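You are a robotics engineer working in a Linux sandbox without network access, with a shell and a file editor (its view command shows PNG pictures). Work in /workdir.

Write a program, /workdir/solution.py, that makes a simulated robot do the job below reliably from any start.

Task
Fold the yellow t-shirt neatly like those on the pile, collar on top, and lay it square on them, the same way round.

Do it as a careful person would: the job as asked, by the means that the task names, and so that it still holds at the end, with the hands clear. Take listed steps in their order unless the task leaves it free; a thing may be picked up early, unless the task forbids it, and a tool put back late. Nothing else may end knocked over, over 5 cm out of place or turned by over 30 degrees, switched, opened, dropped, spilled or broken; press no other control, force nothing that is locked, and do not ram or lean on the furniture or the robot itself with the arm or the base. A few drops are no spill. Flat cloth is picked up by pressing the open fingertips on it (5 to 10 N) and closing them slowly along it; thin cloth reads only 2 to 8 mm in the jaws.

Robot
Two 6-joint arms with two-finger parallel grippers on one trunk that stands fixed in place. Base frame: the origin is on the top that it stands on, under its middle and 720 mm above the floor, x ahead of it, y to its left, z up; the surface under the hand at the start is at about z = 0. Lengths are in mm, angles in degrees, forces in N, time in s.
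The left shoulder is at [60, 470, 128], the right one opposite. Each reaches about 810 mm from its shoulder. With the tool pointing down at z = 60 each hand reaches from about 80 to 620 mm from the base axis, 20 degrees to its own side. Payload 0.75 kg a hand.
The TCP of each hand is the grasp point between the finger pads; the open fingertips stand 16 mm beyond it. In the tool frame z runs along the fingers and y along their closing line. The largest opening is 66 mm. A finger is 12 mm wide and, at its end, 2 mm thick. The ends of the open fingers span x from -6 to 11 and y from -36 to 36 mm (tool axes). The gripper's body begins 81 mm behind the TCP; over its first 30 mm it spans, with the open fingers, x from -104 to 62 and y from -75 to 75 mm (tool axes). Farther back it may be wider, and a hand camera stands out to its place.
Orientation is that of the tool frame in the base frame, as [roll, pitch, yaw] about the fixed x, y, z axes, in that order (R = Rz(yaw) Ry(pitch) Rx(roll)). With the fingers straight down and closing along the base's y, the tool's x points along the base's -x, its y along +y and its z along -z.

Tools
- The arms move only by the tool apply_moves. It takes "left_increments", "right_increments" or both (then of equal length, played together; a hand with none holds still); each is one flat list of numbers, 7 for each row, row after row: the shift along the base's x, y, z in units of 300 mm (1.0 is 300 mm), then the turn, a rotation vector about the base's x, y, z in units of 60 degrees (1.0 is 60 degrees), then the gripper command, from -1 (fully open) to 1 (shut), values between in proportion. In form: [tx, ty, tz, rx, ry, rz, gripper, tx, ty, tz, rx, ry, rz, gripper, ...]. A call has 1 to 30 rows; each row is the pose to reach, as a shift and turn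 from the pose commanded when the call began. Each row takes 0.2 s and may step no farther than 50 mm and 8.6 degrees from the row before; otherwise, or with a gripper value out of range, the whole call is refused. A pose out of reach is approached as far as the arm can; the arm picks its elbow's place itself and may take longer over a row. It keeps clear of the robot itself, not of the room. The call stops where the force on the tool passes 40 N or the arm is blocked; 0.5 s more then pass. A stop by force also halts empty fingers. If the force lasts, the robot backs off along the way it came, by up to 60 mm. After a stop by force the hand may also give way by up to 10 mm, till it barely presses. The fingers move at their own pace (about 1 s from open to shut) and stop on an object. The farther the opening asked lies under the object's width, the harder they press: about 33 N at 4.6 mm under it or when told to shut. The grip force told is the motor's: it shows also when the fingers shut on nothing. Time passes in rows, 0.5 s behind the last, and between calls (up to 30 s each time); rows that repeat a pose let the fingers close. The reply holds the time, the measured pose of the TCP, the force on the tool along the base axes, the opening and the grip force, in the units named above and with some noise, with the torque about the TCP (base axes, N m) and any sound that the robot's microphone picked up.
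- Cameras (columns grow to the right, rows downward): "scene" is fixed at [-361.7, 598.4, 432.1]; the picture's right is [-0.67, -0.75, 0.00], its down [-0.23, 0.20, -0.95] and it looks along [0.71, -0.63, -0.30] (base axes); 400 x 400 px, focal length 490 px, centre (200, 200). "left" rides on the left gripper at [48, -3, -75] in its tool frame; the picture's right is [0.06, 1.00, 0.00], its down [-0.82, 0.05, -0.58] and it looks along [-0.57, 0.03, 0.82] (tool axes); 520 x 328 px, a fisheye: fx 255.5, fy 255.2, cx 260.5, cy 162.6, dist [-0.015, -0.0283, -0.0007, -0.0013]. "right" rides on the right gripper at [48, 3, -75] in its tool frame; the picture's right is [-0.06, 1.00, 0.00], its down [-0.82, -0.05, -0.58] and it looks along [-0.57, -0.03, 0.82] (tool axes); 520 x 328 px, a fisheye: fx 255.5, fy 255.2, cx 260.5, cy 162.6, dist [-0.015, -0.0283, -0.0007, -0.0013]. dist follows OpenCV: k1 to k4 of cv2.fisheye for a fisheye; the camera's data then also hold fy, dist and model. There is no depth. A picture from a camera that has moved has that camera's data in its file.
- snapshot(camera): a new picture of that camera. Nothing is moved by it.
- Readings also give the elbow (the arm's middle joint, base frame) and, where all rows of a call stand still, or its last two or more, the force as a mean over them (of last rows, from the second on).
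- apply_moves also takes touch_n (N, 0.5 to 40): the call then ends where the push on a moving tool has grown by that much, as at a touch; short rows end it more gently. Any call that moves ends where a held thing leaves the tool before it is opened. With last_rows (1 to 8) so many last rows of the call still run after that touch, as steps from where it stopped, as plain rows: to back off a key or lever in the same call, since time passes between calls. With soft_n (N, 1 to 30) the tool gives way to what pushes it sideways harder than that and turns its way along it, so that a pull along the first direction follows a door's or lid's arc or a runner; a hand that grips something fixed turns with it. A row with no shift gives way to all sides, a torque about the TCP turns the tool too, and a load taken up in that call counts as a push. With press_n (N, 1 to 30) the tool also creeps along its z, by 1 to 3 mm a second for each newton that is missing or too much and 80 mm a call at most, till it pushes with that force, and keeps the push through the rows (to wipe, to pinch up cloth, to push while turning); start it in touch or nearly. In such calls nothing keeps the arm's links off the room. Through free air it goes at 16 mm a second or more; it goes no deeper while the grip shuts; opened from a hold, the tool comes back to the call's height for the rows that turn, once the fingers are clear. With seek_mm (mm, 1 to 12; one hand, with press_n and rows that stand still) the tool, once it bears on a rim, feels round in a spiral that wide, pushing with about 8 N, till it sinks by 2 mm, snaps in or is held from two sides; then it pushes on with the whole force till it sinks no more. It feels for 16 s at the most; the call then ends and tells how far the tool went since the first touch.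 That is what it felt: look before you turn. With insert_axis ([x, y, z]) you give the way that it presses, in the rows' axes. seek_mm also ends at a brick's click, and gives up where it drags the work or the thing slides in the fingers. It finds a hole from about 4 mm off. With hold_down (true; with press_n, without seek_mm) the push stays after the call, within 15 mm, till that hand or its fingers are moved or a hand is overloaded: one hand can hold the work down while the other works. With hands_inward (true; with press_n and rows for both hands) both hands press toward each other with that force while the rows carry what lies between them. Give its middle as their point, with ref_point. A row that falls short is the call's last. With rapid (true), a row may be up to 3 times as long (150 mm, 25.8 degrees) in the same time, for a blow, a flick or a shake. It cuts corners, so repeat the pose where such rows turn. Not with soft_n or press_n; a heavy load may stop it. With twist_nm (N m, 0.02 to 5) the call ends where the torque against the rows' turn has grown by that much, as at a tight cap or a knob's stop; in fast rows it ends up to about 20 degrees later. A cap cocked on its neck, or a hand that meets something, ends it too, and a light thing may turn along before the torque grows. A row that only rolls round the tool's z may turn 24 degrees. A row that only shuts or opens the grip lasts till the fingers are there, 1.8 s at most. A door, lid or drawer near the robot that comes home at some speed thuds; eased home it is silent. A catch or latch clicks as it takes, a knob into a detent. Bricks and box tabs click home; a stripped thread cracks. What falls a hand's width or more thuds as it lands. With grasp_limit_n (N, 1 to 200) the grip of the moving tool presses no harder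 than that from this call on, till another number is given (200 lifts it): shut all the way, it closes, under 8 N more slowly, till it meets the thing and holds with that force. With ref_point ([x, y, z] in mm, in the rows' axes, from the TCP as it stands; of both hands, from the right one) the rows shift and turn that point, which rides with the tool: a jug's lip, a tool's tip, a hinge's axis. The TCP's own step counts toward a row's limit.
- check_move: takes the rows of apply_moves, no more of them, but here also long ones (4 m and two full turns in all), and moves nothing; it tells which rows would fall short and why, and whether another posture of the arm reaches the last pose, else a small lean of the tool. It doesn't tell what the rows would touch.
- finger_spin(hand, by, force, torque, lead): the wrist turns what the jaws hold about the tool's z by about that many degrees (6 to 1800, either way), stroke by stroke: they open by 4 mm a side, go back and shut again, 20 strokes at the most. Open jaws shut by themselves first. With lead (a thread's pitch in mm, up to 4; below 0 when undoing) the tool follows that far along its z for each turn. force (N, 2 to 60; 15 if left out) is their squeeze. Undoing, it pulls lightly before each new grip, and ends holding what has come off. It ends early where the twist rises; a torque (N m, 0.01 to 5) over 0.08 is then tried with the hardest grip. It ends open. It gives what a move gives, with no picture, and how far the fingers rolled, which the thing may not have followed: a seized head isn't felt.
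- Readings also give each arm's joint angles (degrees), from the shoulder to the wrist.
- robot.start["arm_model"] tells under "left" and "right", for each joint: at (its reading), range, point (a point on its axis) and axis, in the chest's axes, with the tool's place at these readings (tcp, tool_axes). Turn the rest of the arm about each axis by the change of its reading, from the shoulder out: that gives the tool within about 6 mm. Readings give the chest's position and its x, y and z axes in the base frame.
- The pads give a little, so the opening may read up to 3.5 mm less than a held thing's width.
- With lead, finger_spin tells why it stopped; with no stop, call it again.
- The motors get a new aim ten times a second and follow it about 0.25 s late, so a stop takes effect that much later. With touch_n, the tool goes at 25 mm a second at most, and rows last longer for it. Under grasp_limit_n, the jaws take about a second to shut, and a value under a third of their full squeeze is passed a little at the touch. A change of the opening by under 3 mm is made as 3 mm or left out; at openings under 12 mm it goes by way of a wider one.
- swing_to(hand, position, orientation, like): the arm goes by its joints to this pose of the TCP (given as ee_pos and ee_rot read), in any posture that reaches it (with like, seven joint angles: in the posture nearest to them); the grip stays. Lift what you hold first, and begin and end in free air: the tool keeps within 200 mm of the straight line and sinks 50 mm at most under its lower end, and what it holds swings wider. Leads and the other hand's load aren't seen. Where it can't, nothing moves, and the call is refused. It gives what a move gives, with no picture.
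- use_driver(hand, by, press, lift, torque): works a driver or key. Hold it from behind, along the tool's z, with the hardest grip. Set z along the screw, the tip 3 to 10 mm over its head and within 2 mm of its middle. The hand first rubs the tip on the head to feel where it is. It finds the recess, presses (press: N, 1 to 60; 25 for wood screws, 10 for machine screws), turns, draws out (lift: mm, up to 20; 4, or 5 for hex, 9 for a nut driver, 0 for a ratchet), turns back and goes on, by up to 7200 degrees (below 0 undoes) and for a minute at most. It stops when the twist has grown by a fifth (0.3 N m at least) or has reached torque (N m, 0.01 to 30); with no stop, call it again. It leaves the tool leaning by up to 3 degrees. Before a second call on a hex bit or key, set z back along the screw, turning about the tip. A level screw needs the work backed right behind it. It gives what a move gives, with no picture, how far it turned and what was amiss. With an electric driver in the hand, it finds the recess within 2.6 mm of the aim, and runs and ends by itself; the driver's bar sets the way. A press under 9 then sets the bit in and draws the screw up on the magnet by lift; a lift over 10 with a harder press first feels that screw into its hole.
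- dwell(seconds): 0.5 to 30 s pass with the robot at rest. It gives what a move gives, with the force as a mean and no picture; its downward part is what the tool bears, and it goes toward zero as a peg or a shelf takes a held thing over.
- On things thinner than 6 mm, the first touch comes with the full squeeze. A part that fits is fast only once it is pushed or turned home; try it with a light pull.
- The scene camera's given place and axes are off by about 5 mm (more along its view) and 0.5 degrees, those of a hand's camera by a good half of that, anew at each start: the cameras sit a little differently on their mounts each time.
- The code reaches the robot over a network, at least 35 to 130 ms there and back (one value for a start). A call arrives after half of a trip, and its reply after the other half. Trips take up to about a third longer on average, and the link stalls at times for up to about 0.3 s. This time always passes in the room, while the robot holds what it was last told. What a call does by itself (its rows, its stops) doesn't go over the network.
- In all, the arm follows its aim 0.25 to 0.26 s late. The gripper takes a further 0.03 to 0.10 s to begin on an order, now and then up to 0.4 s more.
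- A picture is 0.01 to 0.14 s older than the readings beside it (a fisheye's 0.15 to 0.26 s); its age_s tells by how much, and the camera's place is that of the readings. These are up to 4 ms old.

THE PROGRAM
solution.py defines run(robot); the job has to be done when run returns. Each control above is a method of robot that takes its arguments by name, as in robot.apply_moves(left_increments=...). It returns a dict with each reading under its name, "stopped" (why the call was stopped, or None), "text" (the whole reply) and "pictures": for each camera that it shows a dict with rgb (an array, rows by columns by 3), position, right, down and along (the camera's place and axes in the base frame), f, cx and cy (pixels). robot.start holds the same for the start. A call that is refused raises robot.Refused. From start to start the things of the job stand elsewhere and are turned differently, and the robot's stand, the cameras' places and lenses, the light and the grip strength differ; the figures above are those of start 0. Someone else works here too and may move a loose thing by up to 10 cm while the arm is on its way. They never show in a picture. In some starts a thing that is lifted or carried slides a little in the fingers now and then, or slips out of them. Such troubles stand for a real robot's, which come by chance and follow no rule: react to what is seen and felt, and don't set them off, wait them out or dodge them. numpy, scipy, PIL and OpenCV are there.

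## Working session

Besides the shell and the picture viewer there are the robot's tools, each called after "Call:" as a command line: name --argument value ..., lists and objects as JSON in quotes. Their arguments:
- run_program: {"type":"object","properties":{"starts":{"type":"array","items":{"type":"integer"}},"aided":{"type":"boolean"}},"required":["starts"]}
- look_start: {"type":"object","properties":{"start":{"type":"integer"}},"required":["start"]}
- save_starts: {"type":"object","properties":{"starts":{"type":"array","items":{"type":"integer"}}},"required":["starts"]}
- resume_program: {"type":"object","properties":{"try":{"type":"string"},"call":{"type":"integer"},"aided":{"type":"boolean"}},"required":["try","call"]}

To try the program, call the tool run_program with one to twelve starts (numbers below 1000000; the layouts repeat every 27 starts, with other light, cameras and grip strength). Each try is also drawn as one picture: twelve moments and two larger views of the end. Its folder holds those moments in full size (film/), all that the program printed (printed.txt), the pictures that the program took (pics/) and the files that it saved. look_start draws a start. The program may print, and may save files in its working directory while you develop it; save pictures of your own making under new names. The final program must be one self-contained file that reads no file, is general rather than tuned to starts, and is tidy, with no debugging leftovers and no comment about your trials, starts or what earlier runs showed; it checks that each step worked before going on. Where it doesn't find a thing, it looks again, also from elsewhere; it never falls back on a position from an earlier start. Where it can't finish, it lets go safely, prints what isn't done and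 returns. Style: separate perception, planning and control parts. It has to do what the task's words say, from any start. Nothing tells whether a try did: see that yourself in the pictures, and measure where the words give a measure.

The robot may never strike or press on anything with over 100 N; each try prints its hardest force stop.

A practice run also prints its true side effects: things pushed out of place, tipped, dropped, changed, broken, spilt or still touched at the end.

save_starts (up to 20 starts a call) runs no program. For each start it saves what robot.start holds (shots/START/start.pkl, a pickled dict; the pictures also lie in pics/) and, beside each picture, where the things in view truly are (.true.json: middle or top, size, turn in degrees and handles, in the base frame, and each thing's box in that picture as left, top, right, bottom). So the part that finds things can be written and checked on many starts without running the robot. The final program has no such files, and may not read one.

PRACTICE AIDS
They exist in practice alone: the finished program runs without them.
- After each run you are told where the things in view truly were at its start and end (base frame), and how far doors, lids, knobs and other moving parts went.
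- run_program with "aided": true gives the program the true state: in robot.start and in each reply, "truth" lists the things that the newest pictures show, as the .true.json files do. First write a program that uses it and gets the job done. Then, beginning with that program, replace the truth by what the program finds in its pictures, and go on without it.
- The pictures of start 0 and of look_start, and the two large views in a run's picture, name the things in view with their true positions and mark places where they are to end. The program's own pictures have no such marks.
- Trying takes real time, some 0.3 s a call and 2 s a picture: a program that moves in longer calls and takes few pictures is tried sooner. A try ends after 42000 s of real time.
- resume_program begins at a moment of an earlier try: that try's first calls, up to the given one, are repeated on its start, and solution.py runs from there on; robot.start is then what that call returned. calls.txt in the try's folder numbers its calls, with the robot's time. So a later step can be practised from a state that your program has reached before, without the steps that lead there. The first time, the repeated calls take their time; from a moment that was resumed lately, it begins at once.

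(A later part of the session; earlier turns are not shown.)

```bash
cd /workdir; cat src/b_perception.py
```

```text
# ---------------------------------------------------------------------------
# Perception: pictures, calibration and the top view
# ---------------------------------------------------------------------------

CELL = 2.5
FINGERFUL = 480.0
PINCH_OPENING, SWEEP = 46.0, 20.0
LEAST_SIDE_ROOM = 600.0
CLEAR_AGREEMENT = 0.2
GRID_ORIGIN = np.array([-220.0, -640.0])
GRID = GRID_ORIGIN + CELL * np.moveaxis(np.indices((420, 512)), 0, -1)


def to_cells(xy):
    return (np.asarray(xy) - GRID_ORIGIN) / CELL


def lookup(image, cells):
    cells = np.asarray(cells, float)
    values = ndimage.map_coordinates(image, cells.reshape(-1, 2).T, order=1, mode="nearest")
    return values.reshape(cells.shape[:-1])


def signed_distance(mask):
    """Distance in cells from the mask's border, negative inside."""
    return np.where(mask, 0.5 - ndimage.distance_transform_edt(mask),
                    ndimage.distance_transform_edt(~mask) - 0.5)


def largest_patch(mask):
    labels, count = ndimage.label(ndimage.binary_opening(mask))
    if not count:
        return np.zeros_like(mask)
    return ndimage.binary_fill_holes(labels == np.bincount(labels.ravel())[1:].argmax() + 1)


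def border(mask):
    contours, _ = cv2.findContours(mask.astype(np.uint8), cv2.RETR_EXTERNAL, cv2.CHAIN_APPROX_NONE)
    return GRID_ORIGIN + CELL * max(contours, key=len)[:, 0, ::-1]


def blur(image, sigma):
    return cv2.GaussianBlur(image.astype(np.float32), (0, 0), sigma)


def detail(image, valid, fine, coarse):
    """Band-pass filter that ignores what lies outside `valid`."""
    def smooth(sigma):
        return blur(image * valid, sigma) / (blur(valid, sigma) + 1e-4)
    return (smooth(fine) - smooth(coarse)) * valid


class View:
    """A picture of a hand's camera, sorted by colour, with the camera's pose."""

    # Turn and shift of the camera that the arm's model does not explain.
    SPREAD = np.array([0.3, 0.3, 0.3, 2.5, 2.5, 2.5])

    def __init__(self, arm, picture, joints):
        self.arm, self.picture, self.joints = arm, picture, joints
        read = forward(arm.hand, joints)
        self.mount_place = (np.asarray(picture["position"]) - read.tip) @ read.tool
        self.mount_axes = np.array([picture[k] for k in ("right", "down", "along")]) @ read.tool
        self.play = np.zeros(len(self.SPREAD))
        self.sort_colours(np.asarray(picture["rgb"]))

    def sort_colours(self, rgb):
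        logs = np.log(blur(rgb, 0.7) + 6.0)
        chroma = logs[..., [0, 2]] - logs[..., [1]]
        dark = logs.max(-1) < np.log(70.0)
        fingers = dark & (logs.max(-1) > np.log(30.0))
        if fingers.any():
            chroma -= np.median(chroma[fingers], 0)
        red, blue = chroma[..., 0], chroma[..., 1]
        grey = ndimage.binary_opening((length(chroma) < 0.11) | (dark & (blue > -0.4)), iterations=2)
        self.open = ~ndimage.binary_dilation(grey, iterations=3)
        self.yellow = (blue < -0.45) & (red > -0.05) & (red < -blue)
        self.table = ndimage.binary_erosion((red < -0.09) & (blue > -0.35) & ~dark, iterations=2)
        self.coloured = (red > 0.27) & ~self.yellow & (blue > -0.45)
        self.brightness = np.log(rgb[..., :2].mean(-1) + 6.0)

    def pose(self, change=None):
        """The camera's place and axes, for any changes to the arm's errors and the play."""
        values = np.r_[self.arm.errors, self.play] + (0.0 if change is None else change)
        links = self.arm.links(self.joints, values[..., :15])
        offset = links.tool @ (self.mount_place + values[..., 12:15])[..., None]
        turn = rotation(values[..., 15:18]) @ links.tool @ rotation(values[..., 9:12])
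        return links.tip + offset[..., 0] + values[..., 18:], self.mount_axes @ np.swapaxes(turn, -1, -2)

    def doubt(self):
        """How far the play may be from nothing; wider for a view that has proved to be far off."""
        return self.SPREAD * max(1.0, (length(self.play / self.SPREAD) / 2.5) ** 2)

    def rays(self, points):
        place, axes = self.pose()
        return (points - place) @ axes.T

    def ground(self, rays):
        """Where rays meet the table, and how that depends on the pose's parameters."""
        step = 0.01
        place, axes = self.pose(np.vstack([np.zeros(21), step * np.eye(21)]))
        way = rays @ axes
        spots = place[:, None, :2] - way[..., :2] * place[:, None, 2:] / way[..., 2:]
        return spots[0], np.moveaxis(spots[1:] - spots[0], 0, -1) / step

    def sample(self, points, *images):
        """The images' values where a grid of points shows; zero outside the picture."""
        lens, rays = self.picture, self.rays(points)
        radius = length(rays[..., :2]) + 1e-9
        angle = np.arctan2(radius, rays[..., 2])
        bent = angle * np.polyval(np.r_[np.asarray(lens["dist"])[::-1], 1.0], angle ** 2)
        scale = np.where(angle < 1.1, bent, 100.0) / radius
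        columns = (lens["cx"] + lens["f"] * scale * rays[..., 0]).astype(np.float32)
        rows = (lens["cy"] + lens["fy"] * scale * rays[..., 1]).astype(np.float32)
        return [cv2.remap(image.astype(np.float32), columns, rows, cv2.INTER_LINEAR) for image in images]

    def weight(self, points):
        """How well the points are seen: most from near by and from straight above."""
        way = self.pose()[0] - points
        return (way[..., 2] / length(way)) ** 4 * (400.0 / length(way)) ** 2

    def texture(self):
        """The table's mottling seen from above, and where it is seen."""
        image, table = self.sample(at_height(GRID, 0.0), blur(self.brightness, 0.7), self.table)
        valid = (table > 0.99).astype(np.float32)
        grain = detail(image, valid, 1.0, 5.0)
        if valid.any():
            grain /= 1.5 * np.median(np.abs(grain[valid > 0])) + 1e-9
        energy = blur(np.minimum(grain ** 2, 100.0), 3.5)
        return (grain / np.sqrt(1.0 + energy ** 2 / 4)).astype(np.float32), valid


def match_textures(first, second, search, half=18, spacing=26):
    """Table points of the first texture, and where the second one shows them."""
    size = 2 * half + 1
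    usable = (cv2.blur(first[1], (size, size)) > 0.9) & (cv2.blur(second[1], (size, size)) > 0.6)
    padded = np.pad(second[0], search + half)
    pairs = []
    for row, column in np.argwhere(usable[half:-half:spacing, half:-half:spacing]) * spacing + half:
        patch = first[0][row - half:row + half + 1, column - half:column + half + 1]
        window = padded[row:row + size + 2 * search, column:column + size + 2 * search]
        scores = cv2.matchTemplate(window, patch, cv2.TM_CCOEFF_NORMED)
        _, best, _, (j, i) = cv2.minMaxLoc(scores)
        if best > 0.5 and 0 < min(i, j) and max(i, j) < 2 * search:
            before, after = scores[[i - 1, i], [j, j - 1]], scores[[i + 1, i], [j, j + 1]]
            peak = [i, j] + 0.5 * (before - after) / (before + after - 2 * best - 1e-6)
            pairs.append([[row, column], peak + [row - search, column - search]])
    pairs = np.array(pairs, np.float32).reshape(-1, 2, 2)
    if len(pairs) < 5:
        return None
    _, agree = cv2.estimateAffine2D(pairs[:, 0].copy(), pairs[:, 1].copy(), ransacReprojThreshold=2.5)
    if agree is None or agree.sum() < 5:
        return None
    return at_height(GRID_ORIGIN + CELL * pairs[agree[:, 0] > 0].transpose(1, 0, 2), 0.0)


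def robust_rows(misfit, slope, scale):
    """Weighted rows of a least-squares problem in which points that fit badly count little."""
    weight = 0.5 / np.sqrt(1.0 + (length(misfit) / scale) ** 2)
    return (misfit * weight[:, None]).ravel(), (slope * weight[:, None, None]).reshape(misfit.size, -1)


def calibrate(arms, views):
    """Find the arms' errors from how the table's mottling lines up between the views."""
    owners = [(arms[hand], "errors") for hand in HANDS] + [(view, "play") for view in views]
    ends = np.cumsum([len(owner.SPREAD) for owner, _ in owners])
    slots = np.split(np.arange(ends[-1]), ends[:-1])
    columns = [np.r_[slots[HANDS.index(view.arm.hand)], slot] for view, slot in zip(views, slots[2:])]
    for search in (36, 12, 4):
        textures = [view.texture() for view in views]
        ties = []
        for i, j in itertools.combinations(range(len(views)), 2):
            points = match_textures(textures[i], textures[j], search)
            if points is not None:
                ties.append((i, views[i].rays(points[0]), j, views[j].rays(points[1])))
        for scale in (30.0, 8.0, 2.0):
            values = np.concatenate([getattr(*owner) for owner in owners])
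            doubt = np.concatenate([Arm.SPREAD] * 2 + [view.doubt() for view in views])
            normal, gradient = np.diag(doubt ** -2.0), values / doubt ** 2
            for i, rays_i, j, rays_j in ties:
                (spots_i, slope_i), (spots_j, slope_j) = views[i].ground(rays_i), views[j].ground(rays_j)
                slope = np.zeros(spots_i.shape + values.shape)
                slope[..., columns[i]] += slope_i
                slope[..., columns[j]] -= slope_j
                misfit, slope = robust_rows(spots_i - spots_j, slope, scale)
                normal += slope.T @ slope
                gradient += slope.T @ misfit
            values -= np.linalg.solve(normal, gradient)
            for owner, slot in zip(owners, slots):
                setattr(*owner, values[slot])
    if len(ties) < len(views):
        raise Setback("the cameras' views of the table do not line up")


def table_texture(views):
    """The table's mottling from all views, as a reference for later ones."""
    grains, valids = zip(*(view.texture() for view in views))
    weights = np.array([valid * view.weight(at_height(GRID, 0.0)) for valid, view in zip(valids, views)])
    grain = (weights * grains).sum(0) / (weights.sum(0) + 1e-6)
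    return grain.astype(np.float32), (weights.sum(0) > 0.02).astype(np.float32)


def register(view, reference):
    """Refine a view's pose against the table's mottling."""
    points = match_textures(view.texture(), reference, 12, spacing=13)
    if points is None:
        return
    rays = view.rays(points[0])
    for scale in (8.0, 2.0, 2.0):
        spots, slope = view.ground(rays)
        misfit, slope = robust_rows(spots - points[1, :, :2], slope[..., 15:], scale)
        view.play = view.play - np.linalg.solve(slope.T @ slope + np.diag(view.doubt() ** -2.0),
                                                slope.T @ misfit + view.play / view.doubt() ** 2)


def vote(views, colour, points):
    """The share of the views that show a colour at a grid of points, and their total weight."""
    votes, total = 0.0, 0.0
    for view in views:
        shown, visible = view.sample(points, getattr(view, colour), view.open)
        weight = view.weight(points) * (visible > 0.99)
        votes, total = votes + weight * shown, total + weight
    return votes / (total + 1e-9), total


class Outline:
    """The yellow shirt seen from above, taken to lie at a given height."""

    def __init__(self, views, height):
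        self.views, self.height = views, height
        share, weight = vote(views, "yellow", at_height(GRID, height))
        seen = weight > 0.04
        nearest_seen = ndimage.distance_transform_edt(~seen, return_distances=False, return_indices=True)
        cloth = (share > 0.65)[tuple(nearest_seen)] & (seen | (robot_distance(at_height(GRID, height)) > 0.0))
        self.mask = largest_patch(blur(cloth, 1.0) > 0.5)
        if (self.mask & seen).sum() * CELL ** 2 < 5000:
            raise Setback("the yellow shirt is not in view")
        self.field = CELL * signed_distance(self.mask)
        self.points = resample(border(self.mask), 4.0)
        self.centre = GRID[self.mask].mean(0)
        self.area = self.mask.sum() * CELL ** 2
        self.poorly_seen = (lookup(weight, to_cells(self.points)) < 0.4).mean()

    def distance(self, xy):
        return lookup(self.field, to_cells(xy))

    def corners(self, reach=45.0):
        """The outline's corners, sharpest first, as (point, inward heading, opening angle)."""
        steps = int(reach / 4.0)
        before = np.roll(self.points, steps, 0) - self.points
        after = np.roll(self.points, -steps, 0) - self.points
        angle = np.abs(wrap(heading(before) - heading(after)))
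        inward = heading(before / length(before)[:, None] + after / length(after)[:, None])
        angle[self.distance(self.points + 8.0 * unit(inward)) > 0] = 180.0
        sharpest = angle <= ndimage.minimum_filter1d(angle, steps + 1, mode="wrap")
        found = sorted(np.flatnonzero(sharpest & (angle <= max(140.0, angle.min()))), key=lambda i: angle[i])
        return [Corner(self.points[i], inward[i], angle[i]) for i in found]

    def corners_near(self, points):
        """The corner nearest to each of the points that has one close by."""
        nearest = [(min(self.corners(), key=lambda corner: length(corner.point - point)), point) for point in points]
        return [corner for corner, point in nearest if length(corner.point - point) < 70.0]

    def long_box(self, near_heading):
        """The rectangle round the outline that runs along its long axis."""
        axis = heading(np.linalg.eigh(np.cov(GRID[self.mask].T))[1][:, 1])
        return Box.along(self.points, near_heading + wrap(2 * (axis - near_heading)) / 2)

    def spot(self, point, inward):
        return pinch_spot(lambda xy: self.distance(xy) < 0, point, inward)

    def grip(self, corner):
        """A pinch that closes across the tip of a corner."""
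        return Grip(self.spot(corner.point, corner.inward), corner.inward, corner.inward + 90.0)

    def edge_grip(self, corner, closing, over):
        """A pinch near a corner that sweeps the cloth's edge along `closing` against the inner finger."""
        return Grip(self.spot(corner.point, corner.inward), corner.inward, closing, SWEEP, over)

    def shoulder_grip(self, strip, side):
        """A pinch at the right (side 1) or left (-1) shoulder of a shirt whose sides are folded in."""
        corner, closing = self.outermost(strip.heading - 45.0 * side), strip.heading + 180.0 - 15.0 * side
        return Grip(self.spot(corner.point, corner.inward) + 2.0 * unit(closing), corner.inward, closing,
                    SWEEP + 2.0, strip.heading + 180.0, 3.0, PINCH_OPENING + 4.0)

    def side_grip(self, packet, side, below):
        """A pinch through all layers at the right (side 1) or left (-1) edge of a folded shirt, `below` its collar."""
        level = np.abs(packet.local(self.points)[:, 1] - packet.length / 2 + below) < 5.0
        edge = self.outermost(packet.heading - 90.0 * side, level)
        return Grip(edge.point + 20.0 * unit(edge.inward), edge.inward, packet.heading + 180.0 - 80.0 * side,
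                    SWEEP - 1.0, packet.heading + 180.0, thickness=9.0, opening=60.0, steady=True)

    def outermost(self, toward, among=slice(None)):
        """The corner that stands out farthest along a heading, among some of the outline's points."""
        points = self.points[among]
        if not len(points):
            raise Unreachable("the shirt has no edge where it is to be pinched")
        return Corner(points[np.argmax(points @ unit(toward))], toward + 180.0)

    def shift_in(self, view, fingers, grip):
        """How far from its place in this outline a view from just above shows the spot to pinch."""
        def is_cloth(xy):
            return view.sample(at_height(xy, self.height), view.yellow & ~fingers)[0] > 0.5

        shift = pinch_spot(is_cloth, grip.point, grip.inward) - self.spot(grip.point, grip.inward)
        if length(shift) > 25.0:
            raise Setback("the shirt is no longer where it was seen")
        return shift


Corner = namedtuple("Corner", "point inward angle", defaults=(90.0,))

# A pinch at `point`: the fingers close along `closing` while the hand moves that way by `sweep`.
# `over` is the heading along which the cloth is then turned over, if it is.
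# The inner finger presses on cloth of some `thickness`; the outer one reaches down beside it.
# A `steady` hand keeps the tilt with which it has pinched, so as not to twist the cloth.
# Where the arm needs it, the fingers may close askew by up to `skew`.
Grip = namedtuple("Grip", "point inward closing sweep over thickness opening steady skew",
                  defaults=(0.0, 0.0, 0.0, PINCH_OPENING, False, 90.0))


def pinch_spot(is_cloth, point, inward, radius=60.0, step=1.25):
    """The middle of the fingerful of cloth near `point` that stands out farthest against `inward`."""
    steps = np.arange(-radius, radius + step, step)
    patch = np.stack(np.meshgrid(steps, steps, indexing="ij"), -1)
    cloth = patch[ndimage.binary_opening(is_cloth(point + patch), iterations=2)]
    count = int(FINGERFUL / step ** 2)
    if len(cloth) < 2 * count:
        raise Setback("the shirt is not where it was expected")
    depth = cloth @ unit(inward) + (cloth @ unit(inward + 90.0)) ** 2 / 150.0
    return point + cloth[np.argsort(depth)[:count]].mean(0)


class Box(namedtuple("Box", "centre heading width length")):
    """A rectangle on the table; its length runs along `heading`."""

    @classmethod
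    def around(cls, points, near_heading):
        angle = cv2.minAreaRect(points.astype(np.float32))[2]
        return cls.along(points, near_heading + (angle - near_heading + 45.0) % 90.0 - 45.0)

    @classmethod
    def along(cls, points, angle):
        axes = unit(np.array([angle - 90.0, angle]))
        low, high = (points @ axes.T).min(0), (points @ axes.T).max(0)
        return cls((low + high) / 2 @ axes, angle, *(high - low))

    def place(self, local):
        return self.centre + np.asarray(local) @ unit(np.array([self.heading - 90.0, self.heading]))

    def collar_end(self):
        return self.place([0.0, self.length / 2])

    def corners(self):
        return self.place(np.array([[1, 1], [-1, 1], [-1, -1], [1, -1]]) * [self.width / 2, self.length / 2])

    def local(self, xy):
        return (xy - self.centre) @ unit(np.array([self.heading - 90.0, self.heading])).T

    def distance(self, xy):
        beyond = np.abs(self.local(xy)) - [self.width / 2, self.length / 2]
        return length(np.maximum(beyond, 0.0)) + np.minimum(beyond.max(-1), 0.0)


def neckline_strength(views, colour, top, toward, height):
    """How clearly the dark seam of a front neckline shows in the middle below the collar's top at `top`."""
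    patch = at_height(Box(top, toward, 0.0, 0.0).place(np.moveaxis(np.mgrid[-90:91:2.0, -120:21:2.0], 0, -1)), height)
    grain, total = 0.0, 1e-12
    for view in views:
        image, valid = view.sample(patch, view.brightness, getattr(view, colour) & view.open)
        valid = ndimage.binary_erosion(valid > 0.99, iterations=2)
        weight = valid * view.weight(patch) ** 5
        grain, total = grain + weight * detail(image, valid, 1.0, 4.0), total + weight
    middle, depth, half_width, rise, slant = (grid.reshape(-1, 1) for grid in np.meshgrid(
        np.arange(-18.0, 19.0, 2.0), np.arange(48.0, 83.0, 2.0), [35.0, 44.0], [15.0, 22.0, 29.0], [-5.0, 0.0, 5.0]))
    along = np.linspace(-1.0, 1.0, 41)
    seams = np.stack([middle + half_width * along, rise * np.abs(along) ** 2.3 + slant * along - depth], -1)
    return np.percentile(-lookup(grain / total, (seams + [90.0, 120.0]) / 2.0), 35, axis=1).max()


def loft(views, box):
    """How high the yellow cloth's lumps stand over the table, by the heights at which the views of its knit agree."""
    x, y = box.width / 2 - 18.0, box.length / 2 - 25.0
    patch = box.place(np.moveaxis(np.mgrid[-x:x:1.5, -y:y:1.5], 0, -1))

    def agreement(height):
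        points, grains, weights = at_height(patch, height), [], []
        for view in views:
            image, valid = view.sample(points, view.brightness, view.yellow & view.open)
            grain = detail(image, valid > 0.99, 0.8, 3.0)
            weights.append((valid > 0.99) * view.weight(points) ** 0.5)
            grains.append(weights[-1] * grain / np.sqrt(blur(grain ** 2, 5.0) + 1e-6))
        products = [blur(np.sum(parts, 0) ** 2 - np.sum(np.square(parts), 0), 7.0) for parts in (grains, weights)]
        return products[0] / (products[1] + 1e-3)

    heights = np.arange(4.0, 80.0, 2.0)
    scores = np.array([agreement(height) for height in heights])
    return np.percentile(heights[scores.argmax(0)] * (scores.max(0) > CLEAR_AGREEMENT), 96)


def pile_border(views, top):
    share, weight = vote(views, "coloured", at_height(GRID, top - 10.0))
    patch = largest_patch((share > 0.6) & (weight > 0.05))
    if patch.sum() * CELL ** 2 < 15000:
        raise Setback("the pile is not in view")
    return resample(border(patch), 4.0)


def find_pile(views):
    """The top shirt of the pile as a Box headed to its collar, and the pile's height."""
    share, weight = vote(views, "coloured", at_height(GRID, 30.0))
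    patch = largest_patch((share > 0.5) & (weight > 0.05))
    if patch.sum() * CELL ** 2 < 15000:
        raise Setback("the pile is not in view")
    around = ndimage.find_objects(ndimage.binary_dilation(patch, iterations=20).astype(int))[0]

    def disagreement(height):
        share, weight = vote(views, "coloured", at_height(GRID[around], height))
        return (share * (1 - share) * (weight > 0.05)).sum()

    top = min(np.arange(10.0, 100.0, 3.0), key=disagreement) + 10.0
    points = pile_border(views, top)
    boxes = [Box.around(points, angle) for angle in (0.0, 90.0, 180.0, -90.0)]
    return max(boxes, key=lambda box: neckline_strength(views, "coloured", box.collar_end(), box.heading, top)), top


def follow_pile(views, pile, top):
    """The pile where the views show it; None unless they show all of it."""
    try:
        seen = Box.around(pile_border(views, top), pile.heading)
    except Setback:
        return None
    if max(abs(seen.width - pile.width), abs(seen.length - pile.length)) > 10.0:
        return None
    return pile._replace(centre=seen.centre, heading=seen.heading)


def find_walls(views):
    """The table's far and side edges, as outward normals and their distances from the origin."""
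    count = sum(view.sample(at_height(GRID, 0.0), view.table)[0] > 0.9 for view in views)
    hull = cv2.convexHull(border(largest_patch(count >= 2)).astype(np.float32))[:, 0]
    normals = unit(np.arange(-90.0, 91.0, 2.0))
    return normals, np.maximum((hull @ normals.T).max(0), LEAST_SIDE_ROOM * np.abs(normals[:, 1]))
```

```bash
cd /workdir; cat src/c_shape.py; sed -n 1,193p src/a_geometry.py
```

```text
# ---------------------------------------------------------------------------
# Perception: the shirt's shape
# ---------------------------------------------------------------------------

# The pattern of a flat t-shirt about its middle: across to the right, and along to the collar.
HEM = np.array([157.0, -212.0])
ARMPIT = np.array([157.0, 40.0])
CUFF = np.array([197.0, 22.0])
SLEEVE = np.array([240.0, 106.0])
SHOULDER_SEAM = np.array([150.0, 166.0])
COLLAR = np.array([50.0, 209.0])
NECK = np.array([20.0, 200.0])
PATTERN_CELL, PATTERN_SPAN = 2.0, 600.0
HEM_FITS, SHIRT_FITS = 5.5, 18.0


class Pattern:
    """A flat piece of cloth, given by the corners of its right half."""

    def __init__(self, *half):
        corners = np.vstack([half, np.array(half[::-1]) * [-1, 1]])
        size = int(2 * PATTERN_SPAN / PATTERN_CELL)
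        cells = ((corners[:, ::-1] + PATTERN_SPAN) / PATTERN_CELL).round().astype(np.int32)
        self.field = PATTERN_CELL * signed_distance(cv2.fillPoly(np.zeros((size, size), np.uint8), [cells], 1) > 0)
        self.points = resample(corners, 14.0)

    def distance(self, points):
        return lookup(self.field, (points + PATTERN_SPAN) / PATTERN_CELL)


SHIRT = Pattern(HEM, ARMPIT, CUFF, SLEEVE, SHOULDER_SEAM, COLLAR, NECK)
BODY = Pattern(HEM, SHOULDER_SEAM, COLLAR, NECK)


def beyond_fold(points, angle, offset):
    """How far points lie beyond a fold line, and the line's normal."""
    normal = unit(angle)
    return (points * normal).sum(-1, keepdims=True) - np.asarray(offset)[..., None], normal


def folded(points, folds):
    for angle, offset in folds:
        beyond, normal = beyond_fold(points, angle, offset)
        points = points - 2 * np.maximum(beyond, 0.0) * normal
    return points


class Shape:
    """The shirt lying on the table, folded along lines given as (normal's angle, offset).

    The sleeves may be tucked in.
    """

    def __init__(self, centre, toward, folds=()):
        self.frame = Box(np.asarray(centre, float), toward, 0.0, 0.0)
        self.folds = [tuple(fold) for fold in folds]

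    def place(self, points):
        return self.frame.place(folded(np.asarray(points, float), self.folds))

    def folded_along(self, fold):
        return Shape(self.frame.centre, self.frame.heading, self.folds + [fold])

    def distance(self, xy, pattern):
        """The signed distance of table points from the folded pattern."""
        points = self.frame.local(xy)[None]
        cut = np.full(points.shape[:-1], -np.inf)
        for angle, offset in reversed(self.folds):
            beyond, normal = beyond_fold(points, angle, offset)
            cut = np.concatenate([np.maximum(cut, beyond[..., 0])] * 2)
            points = np.concatenate([points, points - 2 * beyond * normal])
        return np.maximum(cut, pattern.distance(points)).min(0)

    def errors(self, outline):
        """How far the outline is from this shape, and this shape's edges are outside the outline."""
        points = outline.points[::3]
        return np.r_[np.maximum(self.distance(points, SHIRT), 0.0) + np.minimum(self.distance(points, BODY), 0.0),
                     np.maximum(outline.distance(self.place(BODY.points)), 0.0)]

    def misfit(self, outline):
        return np.sqrt(np.mean(self.errors(outline) ** 2))

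    def roughness(self, outline):
        """Over 1 where the outline falls short of this shape as it does when the hem or collar is folded under."""
        collar = self.place(BODY.points[BODY.points[:, 1] > 170.0])
        return max(self.misfit(outline) / 9.0, outline.distance(collar).max() / 18.0)

    def fitted(self, outline):
        def shape(values):
            return Shape(values[:2], values[2], values[3:].reshape(-1, 2))

        def errors(values):
            return np.r_[shape(values).errors(outline), values[3:] - start[3:]]

        start = np.r_[self.frame.centre, self.frame.heading, np.ravel(self.folds)]
        return shape(least_squares(errors, start, x_scale="jac", loss="soft_l1", f_scale=3.0, max_nfev=25).x)


# A hem's heading to the collar, its right (1) and left (-1) corners, and how much of it lies in wrinkles.
Hem = namedtuple("Hem", "axis corners slack")


def spread_hem(outline):
    """The hem if it lies spread out with the sides next to it; else None."""
    edges = BODY.points[(BODY.points[:, 1] < -60.0) & (length(np.abs(BODY.points) - np.abs(HEM)) > 40.0)]

    def errors(pose):
        return outline.distance(Shape(pose[:2], pose[2]).place(edges))

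    best, least = None, HEM_FITS
    for corner, side in itertools.product(outline.corners(), (1, -1)):
        toward = corner.inward - 45.0 * side
        centre = Shape(corner.point, toward).place(-HEM * [side, 1])
        if outline.distance(Shape(centre, toward).place([0.0, -100.0])) < -60.0:
            pose = least_squares(errors, np.r_[centre, toward], loss="soft_l1", f_scale=3.0).x
            shape = Shape(pose[:2], pose[2])
            stray = np.maximum(shape.distance(outline.points, SHIRT) - 25.0, 0.0)
            misfit = np.sqrt(np.mean(errors(pose) ** 2) + np.mean(stray ** 2))
            if misfit < least:
                best, least = Hem(pose[2], {end: shape.place(HEM * [end, 1]) for end in (1, -1)}, 0.0), misfit
    return best


def trailing_hem(outline, held):
    """The hem if it trails straight from the corner that the second of two hands has let go; else None."""
    for anchor, corner in itertools.product(outline.corners_near(held[1:]), outline.corners()):
        chord = corner.point - anchor.point
        edge = outline.distance(np.linspace(anchor.point, corner.point, 17)[2:-2])
        if (235.0 < length(chord) < 2 * HEM[0] and corner.angle < 108.0 and -20.0 < edge.min() and edge.max() < 10.0
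                and length(corner.point - held).min() > 150.0):
            side = int(np.sign((outline.centre - anchor.point) @ unit(heading(chord) + 90.0)))
            return Hem(heading(chord) + 90.0 * side, {side: corner.point, -side: anchor.point},
                       HEM[0] - length(chord) / 2)
    return None


def far_pair(outline, held):
    """A corner that a hand has let go and a far one that hung from it, from left to right; else nothing.

    Hung from one hand, the other sleeve trails on the outer side; hung from two, it is the sharpest corner below.
    Blunt corners are mere folds.
    """
    def promise(pair):
        anchor, corner = pair
        return length(corner.point - anchor.point) + (0.6 * corner.point[0] if len(held) == 1 else -4.0 * corner.angle)

    pairs = [(anchor, corner) for anchor, corner in itertools.product(outline.corners_near(held), outline.corners())
             if length(corner.point - anchor.point) > (370.0 if len(held) == 1 else 300.0)
             and corner.angle < 121.0 and length(corner.point - held).min() > 150.0]
    return sorted(max(pairs, key=promise, default=()), key=lambda corner: -corner.point[1])


# The pile's rounded edges stand out by this much beyond its outline.
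PILE_RIM = 4.0
FRONT_SEAM = 0.03
HIGHEST_LOFT = 47.0


class Packet:
    """The folded shirt with its collar about `toward` a heading, measured against the top shirt of the pile."""

    def __init__(self, outline, toward, pile):
        self.outline = outline
        self.model = pile._replace(width=pile.width + 2 * PILE_RIM, length=pile.length + 2 * PILE_RIM)
        self.box = Box.around(outline.points, toward)

    def gaps(self):
        """How far the cloth stays inside its rectangle, along both sides and along the folded edge."""
        x, y = self.box.width / 2, self.box.length / 2
        edges = np.linspace([[-x, 15.0 - y], [x, 15.0 - y], [15.0 - x, -y]],
                            [[-x, y - 60.0], [x, y - 60.0], [x - 15.0, -y]], 20)
        return self.outline.distance(self.box.place(edges))

    def offset(self):
        """How far the edge that lies worst is from that of the pile."""
        points, half = self.model.local(self.outline.points), np.array(self.model[2:]) / 2
        return np.abs([points.min(0) + half, points.max(0) - half]).max()

    def fold_flaw(self, leeway):
        """What is not neat about the fold, or None."""
        box, gaps = self.box, self.gaps()
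        if max(abs(box.width - self.model.width), abs(box.length - self.model.length)) > 20.0 * leeway:
            return f"the folded shirt measures {box.width:.0f} by {box.length:.0f} mm"
        if 1.0 - self.outline.area / (box.width * box.length) > 0.128 * leeway or gaps.max() > 20.0 * leeway:
            return "the folded shirt is not square"
        if np.median(gaps, 0).max() > 11.0 * leeway:
            return "something sticks out of the folded shirt"
        seam = neckline_strength(self.outline.views, "yellow", box.collar_end(), box.heading, self.outline.height + 6.0)
        if seam < 0.8 * FRONT_SEAM / leeway:
            return "the collar does not show in the middle on top"
        return None

    def loft_flaw(self, leeway):
        """What shows that it is not smooth as it lies on the table, or None."""
        return "the folded shirt is lumpy" if loft(self.outline.views, self.box) > HIGHEST_LOFT * leeway else None

    def place_flaw(self, leeway):
        """What is wrong with how it lies on the pile, or None."""
        if self.offset() > 19.0 * leeway:
            return "the shirt's edges do not lie over those of the pile"
        if abs(wrap(self.box.heading - self.model.heading)) > 8.0 * leeway:
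            return "the shirt does not lie square on the pile"
        share, weight = vote(self.outline.views, "coloured", at_height(GRID, self.outline.height - 20.0))
        if (self.box.distance(GRID[(share > 0.8) & (weight > 0.05)]) > 25.0).sum() * CELL ** 2 > 500:
            return "the pile stands out under the shirt"
        return None
"""Fold the yellow t-shirt like those on the pile and lay it square on them.

The shirt is drawn out of its heap, spread face down, folded at both sides and
in half, and carried to the pile. After every step the hands let go and their
cameras look at the result. Lengths are in mm and angles in degrees.
"""
import contextlib
import functools
import itertools
from collections import namedtuple

import cv2
import numpy as np
from scipy import ndimage
from scipy.optimize import least_squares
from scipy.spatial.transform import Rotation


class Setback(Exception):
    """A step did not work."""


class Unreachable(Setback):
    """A step cannot be done from where things lie; nothing has moved."""


# ---------------------------------------------------------------------------
# Geometry and kinematics
# ---------------------------------------------------------------------------

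HANDS = ("left", "right")
SIDE = {"left": 1, "right": -1}
SHOULDER = {hand: np.array([60.0, 470.0 * SIDE[hand], 128.0]) for hand in HANDS}
UPPER_ARM = np.array([59.5, 0.0, 300.0])
FOREARM = 300.0
WRIST_TO_TIP = 215.7
TCP_TO_TIP = 16.0
FULL_OPENING = 66.0
JOINT_LOW = np.array([-170.0, -100.0, 28.0, -160.0, 12.0, -172.0])
JOINT_HIGH = np.array([170.0, 68.0, 172.0, 160.0, 123.0, 172.0])
UP = np.array([0.0, 0.0, 1.0])
POST_FOOT_RADIUS, POST_RADIUS, POST_SLOPE = 55.0, 22.0, 0.3
# The post's foot and the arms' bases as upright blocks: x, y, half side, radius of the corners and height.
BLOCKS = [(0.0, 0.0, 0.0, POST_FOOT_RADIUS, 45.0), (0.0, 0.0, 0.0, 42.0, 100.0),
          *((*SHOULDER[hand][:2], *block) for hand in HANDS for block in [(115.0, 0.0, 99.0), (0.0, 58.0, 160.0)])]

Links = namedtuple("Links", "elbow wrist tip tool roll_axis pitch_axis")


def unit(angle):
    angle = np.radians(angle)
    return np.stack([np.cos(angle), np.sin(angle)], -1)


def heading(vector):
    vector = np.asarray(vector)
    return np.degrees(np.arctan2(vector[..., 1], vector[..., 0]))


def length(vector):
    return np.linalg.norm(vector, axis=-1)


def wrap(angle):
    return (angle + 180.0) % 360.0 - 180.0


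def at_height(xy, z):
    xy = np.asarray(xy, float)
    return np.concatenate([xy, np.broadcast_to(z, xy.shape[:-1])[..., None]], -1)


def rotation(vector):
    vector = np.asarray(vector, float)
    matrices = Rotation.from_rotvec(vector.reshape(-1, 3), degrees=True).as_matrix()
    return matrices.reshape(vector.shape + (3,))


def rotation_between(start, end):
    turn = end @ np.swapaxes(start, -1, -2)
    vectors = Rotation.from_matrix(turn.reshape(-1, 3, 3)).as_rotvec(degrees=True)
    return vectors.reshape(turn.shape[:-1])


def rot_y(angle):
    return rotation(np.multiply.outer(angle, [0.0, 1.0, 0.0]))


def rot_z(angle):
    return rotation(np.multiply.outer(angle, UP))


def tool_axes(yaw, lean):
    """Fingers down and closing across `yaw`, then tipped along the 2-vector `lean`."""
    return rotation(np.cross(at_height(lean, 0.0), UP)) @ rot_z(yaw) @ rot_y(180.0)


def outward(hand, points):
    """Heading from the hand's shoulder to the points."""
    return heading(np.asarray(points)[..., :2] - SHOULDER[hand][:2])


def resample(corners, spacing):
    """Evenly spaced points along a closed polygon."""
    ring = np.vstack([corners, corners[:1]])
    way = np.r_[0.0, np.cumsum(length(np.diff(ring, axis=0)))]
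    steps = np.arange(0.0, way[-1], spacing)
    return np.stack([np.interp(steps, way, column) for column in ring.T], -1)


def robot_distance(points):
    """How far points are from the robot's post and from the bases of its arms."""
    xy, z = points[..., :2], points[..., 2]
    free = length(xy + np.maximum(z - 80.0, 0.0)[..., None] * [POST_SLOPE, 0.0]) - POST_RADIUS
    for x, y, half, radius, height in BLOCKS:
        beside = np.maximum(length(np.maximum(np.abs(xy - [x, y]) - half, 0.0)) - radius, 0.0)
        free = np.minimum(free, np.hypot(beside, np.maximum(z - height, 0.0)))
    return free


def forward(hand, joints):
    q = np.moveaxis(np.asarray(joints, float), -1, 0)
    upper = rot_z(q[0]) @ rot_y(q[1])
    fore = upper @ rot_y(q[2])
    rolled = fore @ rot_z(q[3])
    tool = rolled @ rot_y(q[4]) @ rot_z(q[5])
    elbow = SHOULDER[hand] + upper @ UPPER_ARM
    wrist = elbow + FOREARM * fore[..., 2]
    tip = wrist + WRIST_TO_TIP * tool[..., 2]
    return Links(elbow, wrist, tip, tool, fore[..., 2], rolled[..., 1])


def inverse(hand, tip, tool):
    """Elbow-up joint angles for a fingertip pose; out of reach, the arm comes out straight."""
    wrist = tip - WRIST_TO_TIP * tool[..., 2] - SHOULDER[hand]
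    upper = length(UPPER_ARM)
    cosine = (length(wrist) ** 2 - upper ** 2 - FOREARM ** 2) / (2 * upper * FOREARM)
    bend = np.arccos(np.clip(cosine, -1.0, 1.0))
    crank = np.arctan2(UPPER_ARM[0], UPPER_ARM[2])
    shoulder = np.degrees(np.arctan2(length(wrist[..., :2]), wrist[..., 2]) - crank
                          - np.arctan2(FOREARM * np.sin(bend), upper + FOREARM * np.cos(bend)))
    waist, elbow = heading(wrist), np.degrees(bend + crank)
    rest = np.swapaxes(rot_z(waist) @ rot_y(shoulder + elbow), -1, -2) @ tool
    pitch = np.degrees(np.arccos(np.clip(rest[..., 2, 2], -1.0, 1.0)))
    spin = np.degrees(np.arctan2(rest[..., 2, 1], -rest[..., 2, 0]))
    return np.stack([waist, shoulder, elbow, heading(rest[..., 2]), pitch, spin], -1)


def joint_margin(joints):
    return np.minimum(joints - JOINT_LOW, JOINT_HIGH - joints).min(-1)


def leading(hand, joints):
    """Aims that run ahead of a joint path by as much as shoulder and elbow give way, most when they lift."""
    lifting = [np.zeros(2)]
    for step in np.diff(joints[:, 1:3], axis=0):
        lifting.append(np.clip(lifting[-1] - step / 1.6, 0.0, 1.0))
    shoulder, elbow = np.transpose(lifting)
    reach = length((forward(hand, joints).wrist - SHOULDER[hand])[:, :2])
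    aims = joints.copy()
    aims[:, 1] -= reach / 500.0 * (0.4 + 1.45 * shoulder)
    aims[:, 2] -= 0.3 + 0.9 * elbow
    return aims


class Arm:
    """Relates an arm's joint readings to where its fingertips and camera truly are."""

    # Joint offsets, shift of the base, turn and shift of the camera on its mount.
    SPREAD = np.array([1, 1, 1, 3, 3, 3, 3, 3, 3, 0.3, 0.3, 0.3, 3, 3, 3], float)
    WRIST_DROOP = 0.5

    def __init__(self, hand):
        self.hand = hand
        self.errors = np.zeros(len(self.SPREAD))

    def droop(self, joints):
        links = forward(self.hand, joints)
        torque = np.cross(UP, links.tool[..., 2]) * self.WRIST_DROOP
        droop = np.zeros(np.shape(joints))
        droop[..., 3] = (torque * links.roll_axis).sum(-1)
        droop[..., 4] = (torque * links.pitch_axis).sum(-1)
        return droop

    def links(self, joints, errors=None):
        errors = self.errors if errors is None else errors
        links = forward(self.hand, joints + errors[..., :6] + self.droop(joints))
        return links._replace(tip=links.tip + errors[..., 6:9])

    def joints(self, tip, tool):
        joints = inverse(self.hand, tip - self.errors[6:9], tool)
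        return joints - self.errors[:6] - self.droop(joints)
```

```bash
cd /workdir; cat dev/off.py; echo ------; cat /tmp/pl.py; echo ------; cat /tmp/reg.py; echo -----; cat /tmp/gh.py; echo ----; cat /tmp/fl.py; ls cache | head -50
```

```text
"""rebuild views of a run from its saved pictures"""
import sys,glob,os,pickle,re; sys.path.insert(0,'/workdir/dev')
from core import *
import cam
from cam import tile,save
from t1 import jr
from rv import Top
np.set_printoptions(precision=1,suppress=True,linewidth=200)
def mounts(s):
    S=pickle.load(open(f'/workdir/shots/{s}/start.pkl','rb')); out={}
    for h in HANDS:
        v=View(Arm(h),S['pictures'][h],jr(h,S)); out[h]=(v.mount_place,v.mount_axes)
    return out
def joints(h,p,m):
    A=np.array([p[k] for k in ('right','down','along')]); tool=np.linalg.solve(A,m[1])
    u,_,vt=np.linalg.svd(tool); tool=u@vt
    return inverse(h,p['position']-tool@m[0],tool)
def groups(run):
    """lists of (number, hand) between gaps"""
    F=sorted((int(os.path.basename(f).split('_')[0]),os.path.basename(f).split('_')[1][:-4]) for f in glob.glob(run+'/pics/*.png'))
    return [f for f in F if f[0]>0]
class Run:
    def __init__(s,n,st):
        s.n,s.st=n,st; s.dir=f'/workdir/runs/{n:03d}_start{st}'; s.m=mounts(st); s.arms={h:Arm(h) for h in HANDS}
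        s.files=groups(s.dir); s.cache=f'/workdir/cache/{n}_{st}.pkl'
        s.C=pickle.load(open(s.cache,'rb')) if os.path.exists(s.cache) else None
        if s.C is None:
            V=[s.raw(f) for f in s.files[:20]]; calibrate(s.arms,V); pile,top=find_pile(V)
            s.C=dict(errors={h:s.arms[h].errors for h in HANDS},ref=table_texture(V),walls=find_walls(V),pile=tuple(pile),top=top,play={f:v.play for f,v in zip(s.files,V)})
            s.store()
        for h in HANDS: s.arms[h].errors=s.C['errors'][h]
        s.room=Room(); s.room.walls=s.C['walls']; s.room.pile=Box(*s.C['pile']); s.room.pile_top=s.C['top']
        s.placement=choose_placement(s.room,s.room.pile.width-BULGE)
        s.split()
    def store(s): pickle.dump(s.C,open(s.cache,'wb'))
    def pic(s,f): return cam.load(f'{s.dir}/pics/{f[0]:03d}_{f[1]}.png')
    def raw(s,f):
        p=s.pic(f); return View(s.arms[f[1]],p,joints(f[1],p,s.m[f[1]]))
    def view(s,f,reg=True):
        v=s.raw(f)
        if f in s.C['play']: v.play=s.C['play'][f]
        elif reg: register(v,s.C['ref']); s.C['play'][f]=v.play
        return v
    def split(s):
        import json
        s.looks=[]; first=None
        for f in s.files[20:]:
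            pos=np.array(json.load(open(f'{s.dir}/pics/{f[0]:03d}_{f[1]}.json'))['position'])
            if first is None: first=pos
            if f[1]=='left' and length(pos-first)<45: s.looks.append(dict(files=[],hover=[]))
            s.looks[-1]['hover' if pos[2]<225 else 'files'].append(f)
        s.steps=[l.strip() for l in open(s.dir+'/printed.txt')]
        acts=[l for l in s.steps if re.match('Trail|Laying|Folding',l)]; i=0
        for k in s.looks:
            k['next']=''
            if k['hover'] and i<len(acts): k['next']=acts[i]; i+=1
    def views(s,i):
        k=s.looks[i]
        if 'V' not in k: k['V']=[s.view(f) for f in k['files']]; s.store()
        return k['V']
def upright(V,B,h,half=150,res=1.15,power=4):
    X,Y=np.meshgrid(np.arange(-half,half,res),np.arange(half,-half,-res)); P=at_height(B.place(np.stack([X,Y],-1)),h); acc=tot=0
    for v in V:
        rgb,o=v.sample(P,v.picture['rgb'],v.open); w=(v.weight(P)**power*(o>.99))[...,None]; acc=acc+rgb*w; tot=tot+w
    return np.ascontiguousarray((acc/(tot+1e-30)).astype(np.uint8)),lambda l:(int((l[0]+half)/res),int((half-l[1])/res))
SHORT={'Trailing the shirt from a corner':'drag','Laying it out by two corners':'ends','Laying it out by its hem':'hem','Folding in a side':'side','Folding it in half':'half','Laying it on the pile':'pile','':'-'}
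if __name__=='__main__':
    n=int(sys.argv[1])
    for st in map(int,sys.argv[2:]):
        R=Run(n,st)
        for i in range(len(R.looks)): R.views(i); del R.looks[i]['V']
        p=R.room.pile; print(st,p.centre,round(p.heading),round(p.width),round(p.length),R.room.pile_top,R.placement.frame.centre,R.placement.frame.heading,' '.join(f"{i}:{SHORT[k['next']]}({len(k['files'])})" for i,k in enumerate(R.looks)),flush=True)
------
import sys; sys.path.insert(0,'/workdir/dev')
from off import *
import core
class FakeHands:
    def __init__(s,R): s.planner=Planner(R.arms,R.room); s.plan=None
    def carry(s,plan,outline): s.plan=plan
def job(R):
    J=Job.__new__(Job); J.room=R.room; J.hands=FakeHands(R); J.placement=R.placement; J.shapes,J.held,J.misses=[],[],[]; J.lays=J.tries=0; J.leeway=1; return J
last={}
_s=core.stacking
def st(room,grips,packet,dodge,comb): last.update(dodge=dodge,comb=comb,skew=grips['left'].skew); return _s(room,grips,packet,dodge,comb)
core.stacking=st
_l=core.laying
def ly(room,grips,ends,toward,hang,drag,*a): last.update(drag=drag); return _l(room,grips,ends,toward,hang,drag,*a)
core.laying=ly
import builtins
core.print=lambda *a:None
if __name__=='__main__':
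  for s in map(int,sys.argv[2:]):
    R=Run(int(sys.argv[1]),s); J=job(R)
    for i,k in enumerate(R.looks):
        if SHORT[k['next']]=='pile':
            O=Outline(R.views(i),14.); K=Packet(O,R.placement.frame.heading+180,R.room.pile); J.lay_on_pile(O,K.box); P=J.hands.plan; out=''
            for h,(tips,tools) in P.paths.items():
                e=P.rests[-2]; fr=lambda B,t:B.local(B.centre+np.degrees(np.arcsin(length(t[:2,2])))*t[:2,2]/(length(t[:2,2])+1e-9))
                out+=f" {h[0]} lean {fr(K.box,tools[0]).round()} -> {fr(R.room.pile,tools[e]).round()} cl {wrap(2*(heading(tools[0][:2,1])-K.box.heading-90))/2:.0f}>{wrap(2*(heading(tools[e][:2,1])-R.room.pile.heading-90))/2:.0f} comb {length(tips[-1,:2]-tips[e,:2]):.0f}"
            print(s,i,last['skew'],last['dodge'],out,flush=True)
        if SHORT[k['next']]=='hem' and i<4:
            O=Outline(R.views(i),3.); hem=spread_hem(O); J.held=[1,2]; J.lay_by_hem(O,hem); print(s,i,'hem drag',last['drag'])
------
import sys,pickle,builtins; sys.path.insert(0,'/workdir/dev')
from feas import *
import core
core.print=lambda *a:None
def one(i):
    job=make(i); sys.path.insert(0,'/tmp'); from f2 import mask; import rec; d=LAY[i][4]; d='/workdir/runs/'+d.split('/')[-1]; o=O(mask(next(e for e in rec.load(d) if e['kind']=='look')['points']))
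    job.look=lambda *a:o; tryit(job,job.spread); g=job.plan.grips; s=f"{i:2d} {list(g)[0][0]}{next(iter(g.values())).point.round()} "
    rng=np.random.default_rng(i); f=job.placement.frame; bad=[]
    for v in range(3):
        sh=Shape(f.place(rng.normal(size=2)*12),f.heading+rng.normal()*4); job.shapes=[sh]; job.enter(job.fold_sides); job.out=[]
        for folds in([],[(0.,84.)],[(0.,84.),(180.,88.)]):
            S=Shape(sh.frame.centre,sh.frame.heading,folds); o=O(S.distance(GRID,SHIRT)<0); tryit(job,job.fold_sides,o)
        bad+=[(v,j) for j,t in enumerate(job.out) if 'UNR' in t]
        # sleeves remedy and hem lay
        job.out=[]; o=O(sh.distance(GRID,SHIRT)<0); tryit(job,job.lay_by_ends,o,[o.outermost(sh.frame.heading+t) for t in(-75.,75.)])
        a,b=job.held; o=O(Shape((a+b)/2-[108,0]+rng.normal(size=2)*[20,10],rng.normal()*3,[(90,100)]).distance(GRID,SHIRT)<0); h=spread_hem(o); tryit(job,job.lay_by_hem,o,h)
        bad+=[(v,j+3) for j,t in enumerate(job.out) if 'UNR' in t]
    return s+str(bad)
if __name__=='__main__':
    from multiprocessing import Pool
    with Pool(2) as P: print('\n'.join(P.map(one,range(27),1)))
-----
import sys; sys.path.insert(0,'/workdir/dev')
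from off import *
ims=[]
for st,i in [(130,7),(130,23),(130,30),(122,9),(113,11),(120,7)]:
    R=Run(34,st); V=R.views(i); p=R.room.pile; h=R.room.pile_top+14
    X,Y=np.meshgrid(np.arange(-150,150,1.25),np.arange(150,-150,-1.25)); P=at_height(p.place(np.stack([X,Y],-1)),h)
    col=[]
    for W in (V[:10],V):
        s,w=vote(W,'yellow',P); col.append(np.dstack([s*255,s*255*(w>.4),np.clip(w*120,0,255)]).astype(np.uint8))
    full=sum(v.weight(P)*(v.sample(P,np.ones(v.open.shape))[0]>.99) for v in V); s,w=vote(V,'yellow',P); r=s*w/(full+1e-9)
    col.append(np.dstack([r*255,(r>.3)*255,r*0]).astype(np.uint8))
    v=V[7]; col.append(v.sample(P,v.picture['rgb'])[0].astype(np.uint8)); v=V[9]; col.append(v.sample(P,v.picture['rgb'])[0].astype(np.uint8))
    ims+=col
save(tile(ims,5),'a')
----
import sys; sys.path.insert(0,'/workdir/dev')
from off import *
import rv
ims=[]
def one(name,V,placement,res):
    O=Outline(V,3.); s=placement.fitted(O); P=s.frame.local(O.points); U=P[P[:,1]>0]; L=s.frame.local(GRID[O.mask])
    a=[((side*L[:,0]>165)&(L[:,1]>-20)).sum()*CELL**2 for side in(1,-1)]
    print(name,f'far {U[:,0].max():.0f} near {-U[:,0].min():.0f} area {a[0]:.0f} {a[1]:.0f} misfit {s.misfit(O):.1f} rough {s.roughness(O):.2f}',res,flush=True)
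    im,px=upright(V,s.frame,4.,half=270,res=2.7,power=3); cv2.putText(im,name,(2,12),0,.4,(255,255,255)); cv2.putText(im,res,(2,195),0,.4,(255,255,255)); ims.append(im)
for st in (108,109,113,114,120,122,127,129,130,132,133,134):
    R=Run(34,st); N=[SHORT[k['next']] for k in R.looks]
    for i in range(len(N)-3):
        if N[i:i+3]==['side','side','half']:
            B=Box.around(Outline(R.views(i+3),14.).points,R.placement.frame.heading+180); one(f'{st}#{i}',R.views(i),R.placement,f'{B.width:.0f}')
for r in rv.runs(32):
    K=rv.looks(r); N=[k['plans'][0]['tag'] if k['plans'] else '' for k in K]
    for i in range(len(N)-3):
        if N[i:i+3]==['fold_side','fold_side','fold_half']:
            B=Box.around(K[i+3]['points'],300); one(f'{r[-2:]}#{i}',rv.views(K[i]),Shape([376,84],117),f"{B.width:.0f} z{K[i+3]['truth']['top_z']:.0f}")
save(tile(ims,8),'a')
34_108.pkl
34_109.pkl
34_113.pkl
34_114.pkl
34_120.pkl
34_122.pkl
34_127.pkl
34_129.pkl
34_130.pkl
34_132.pkl
34_133.pkl
34_134.pkl
```

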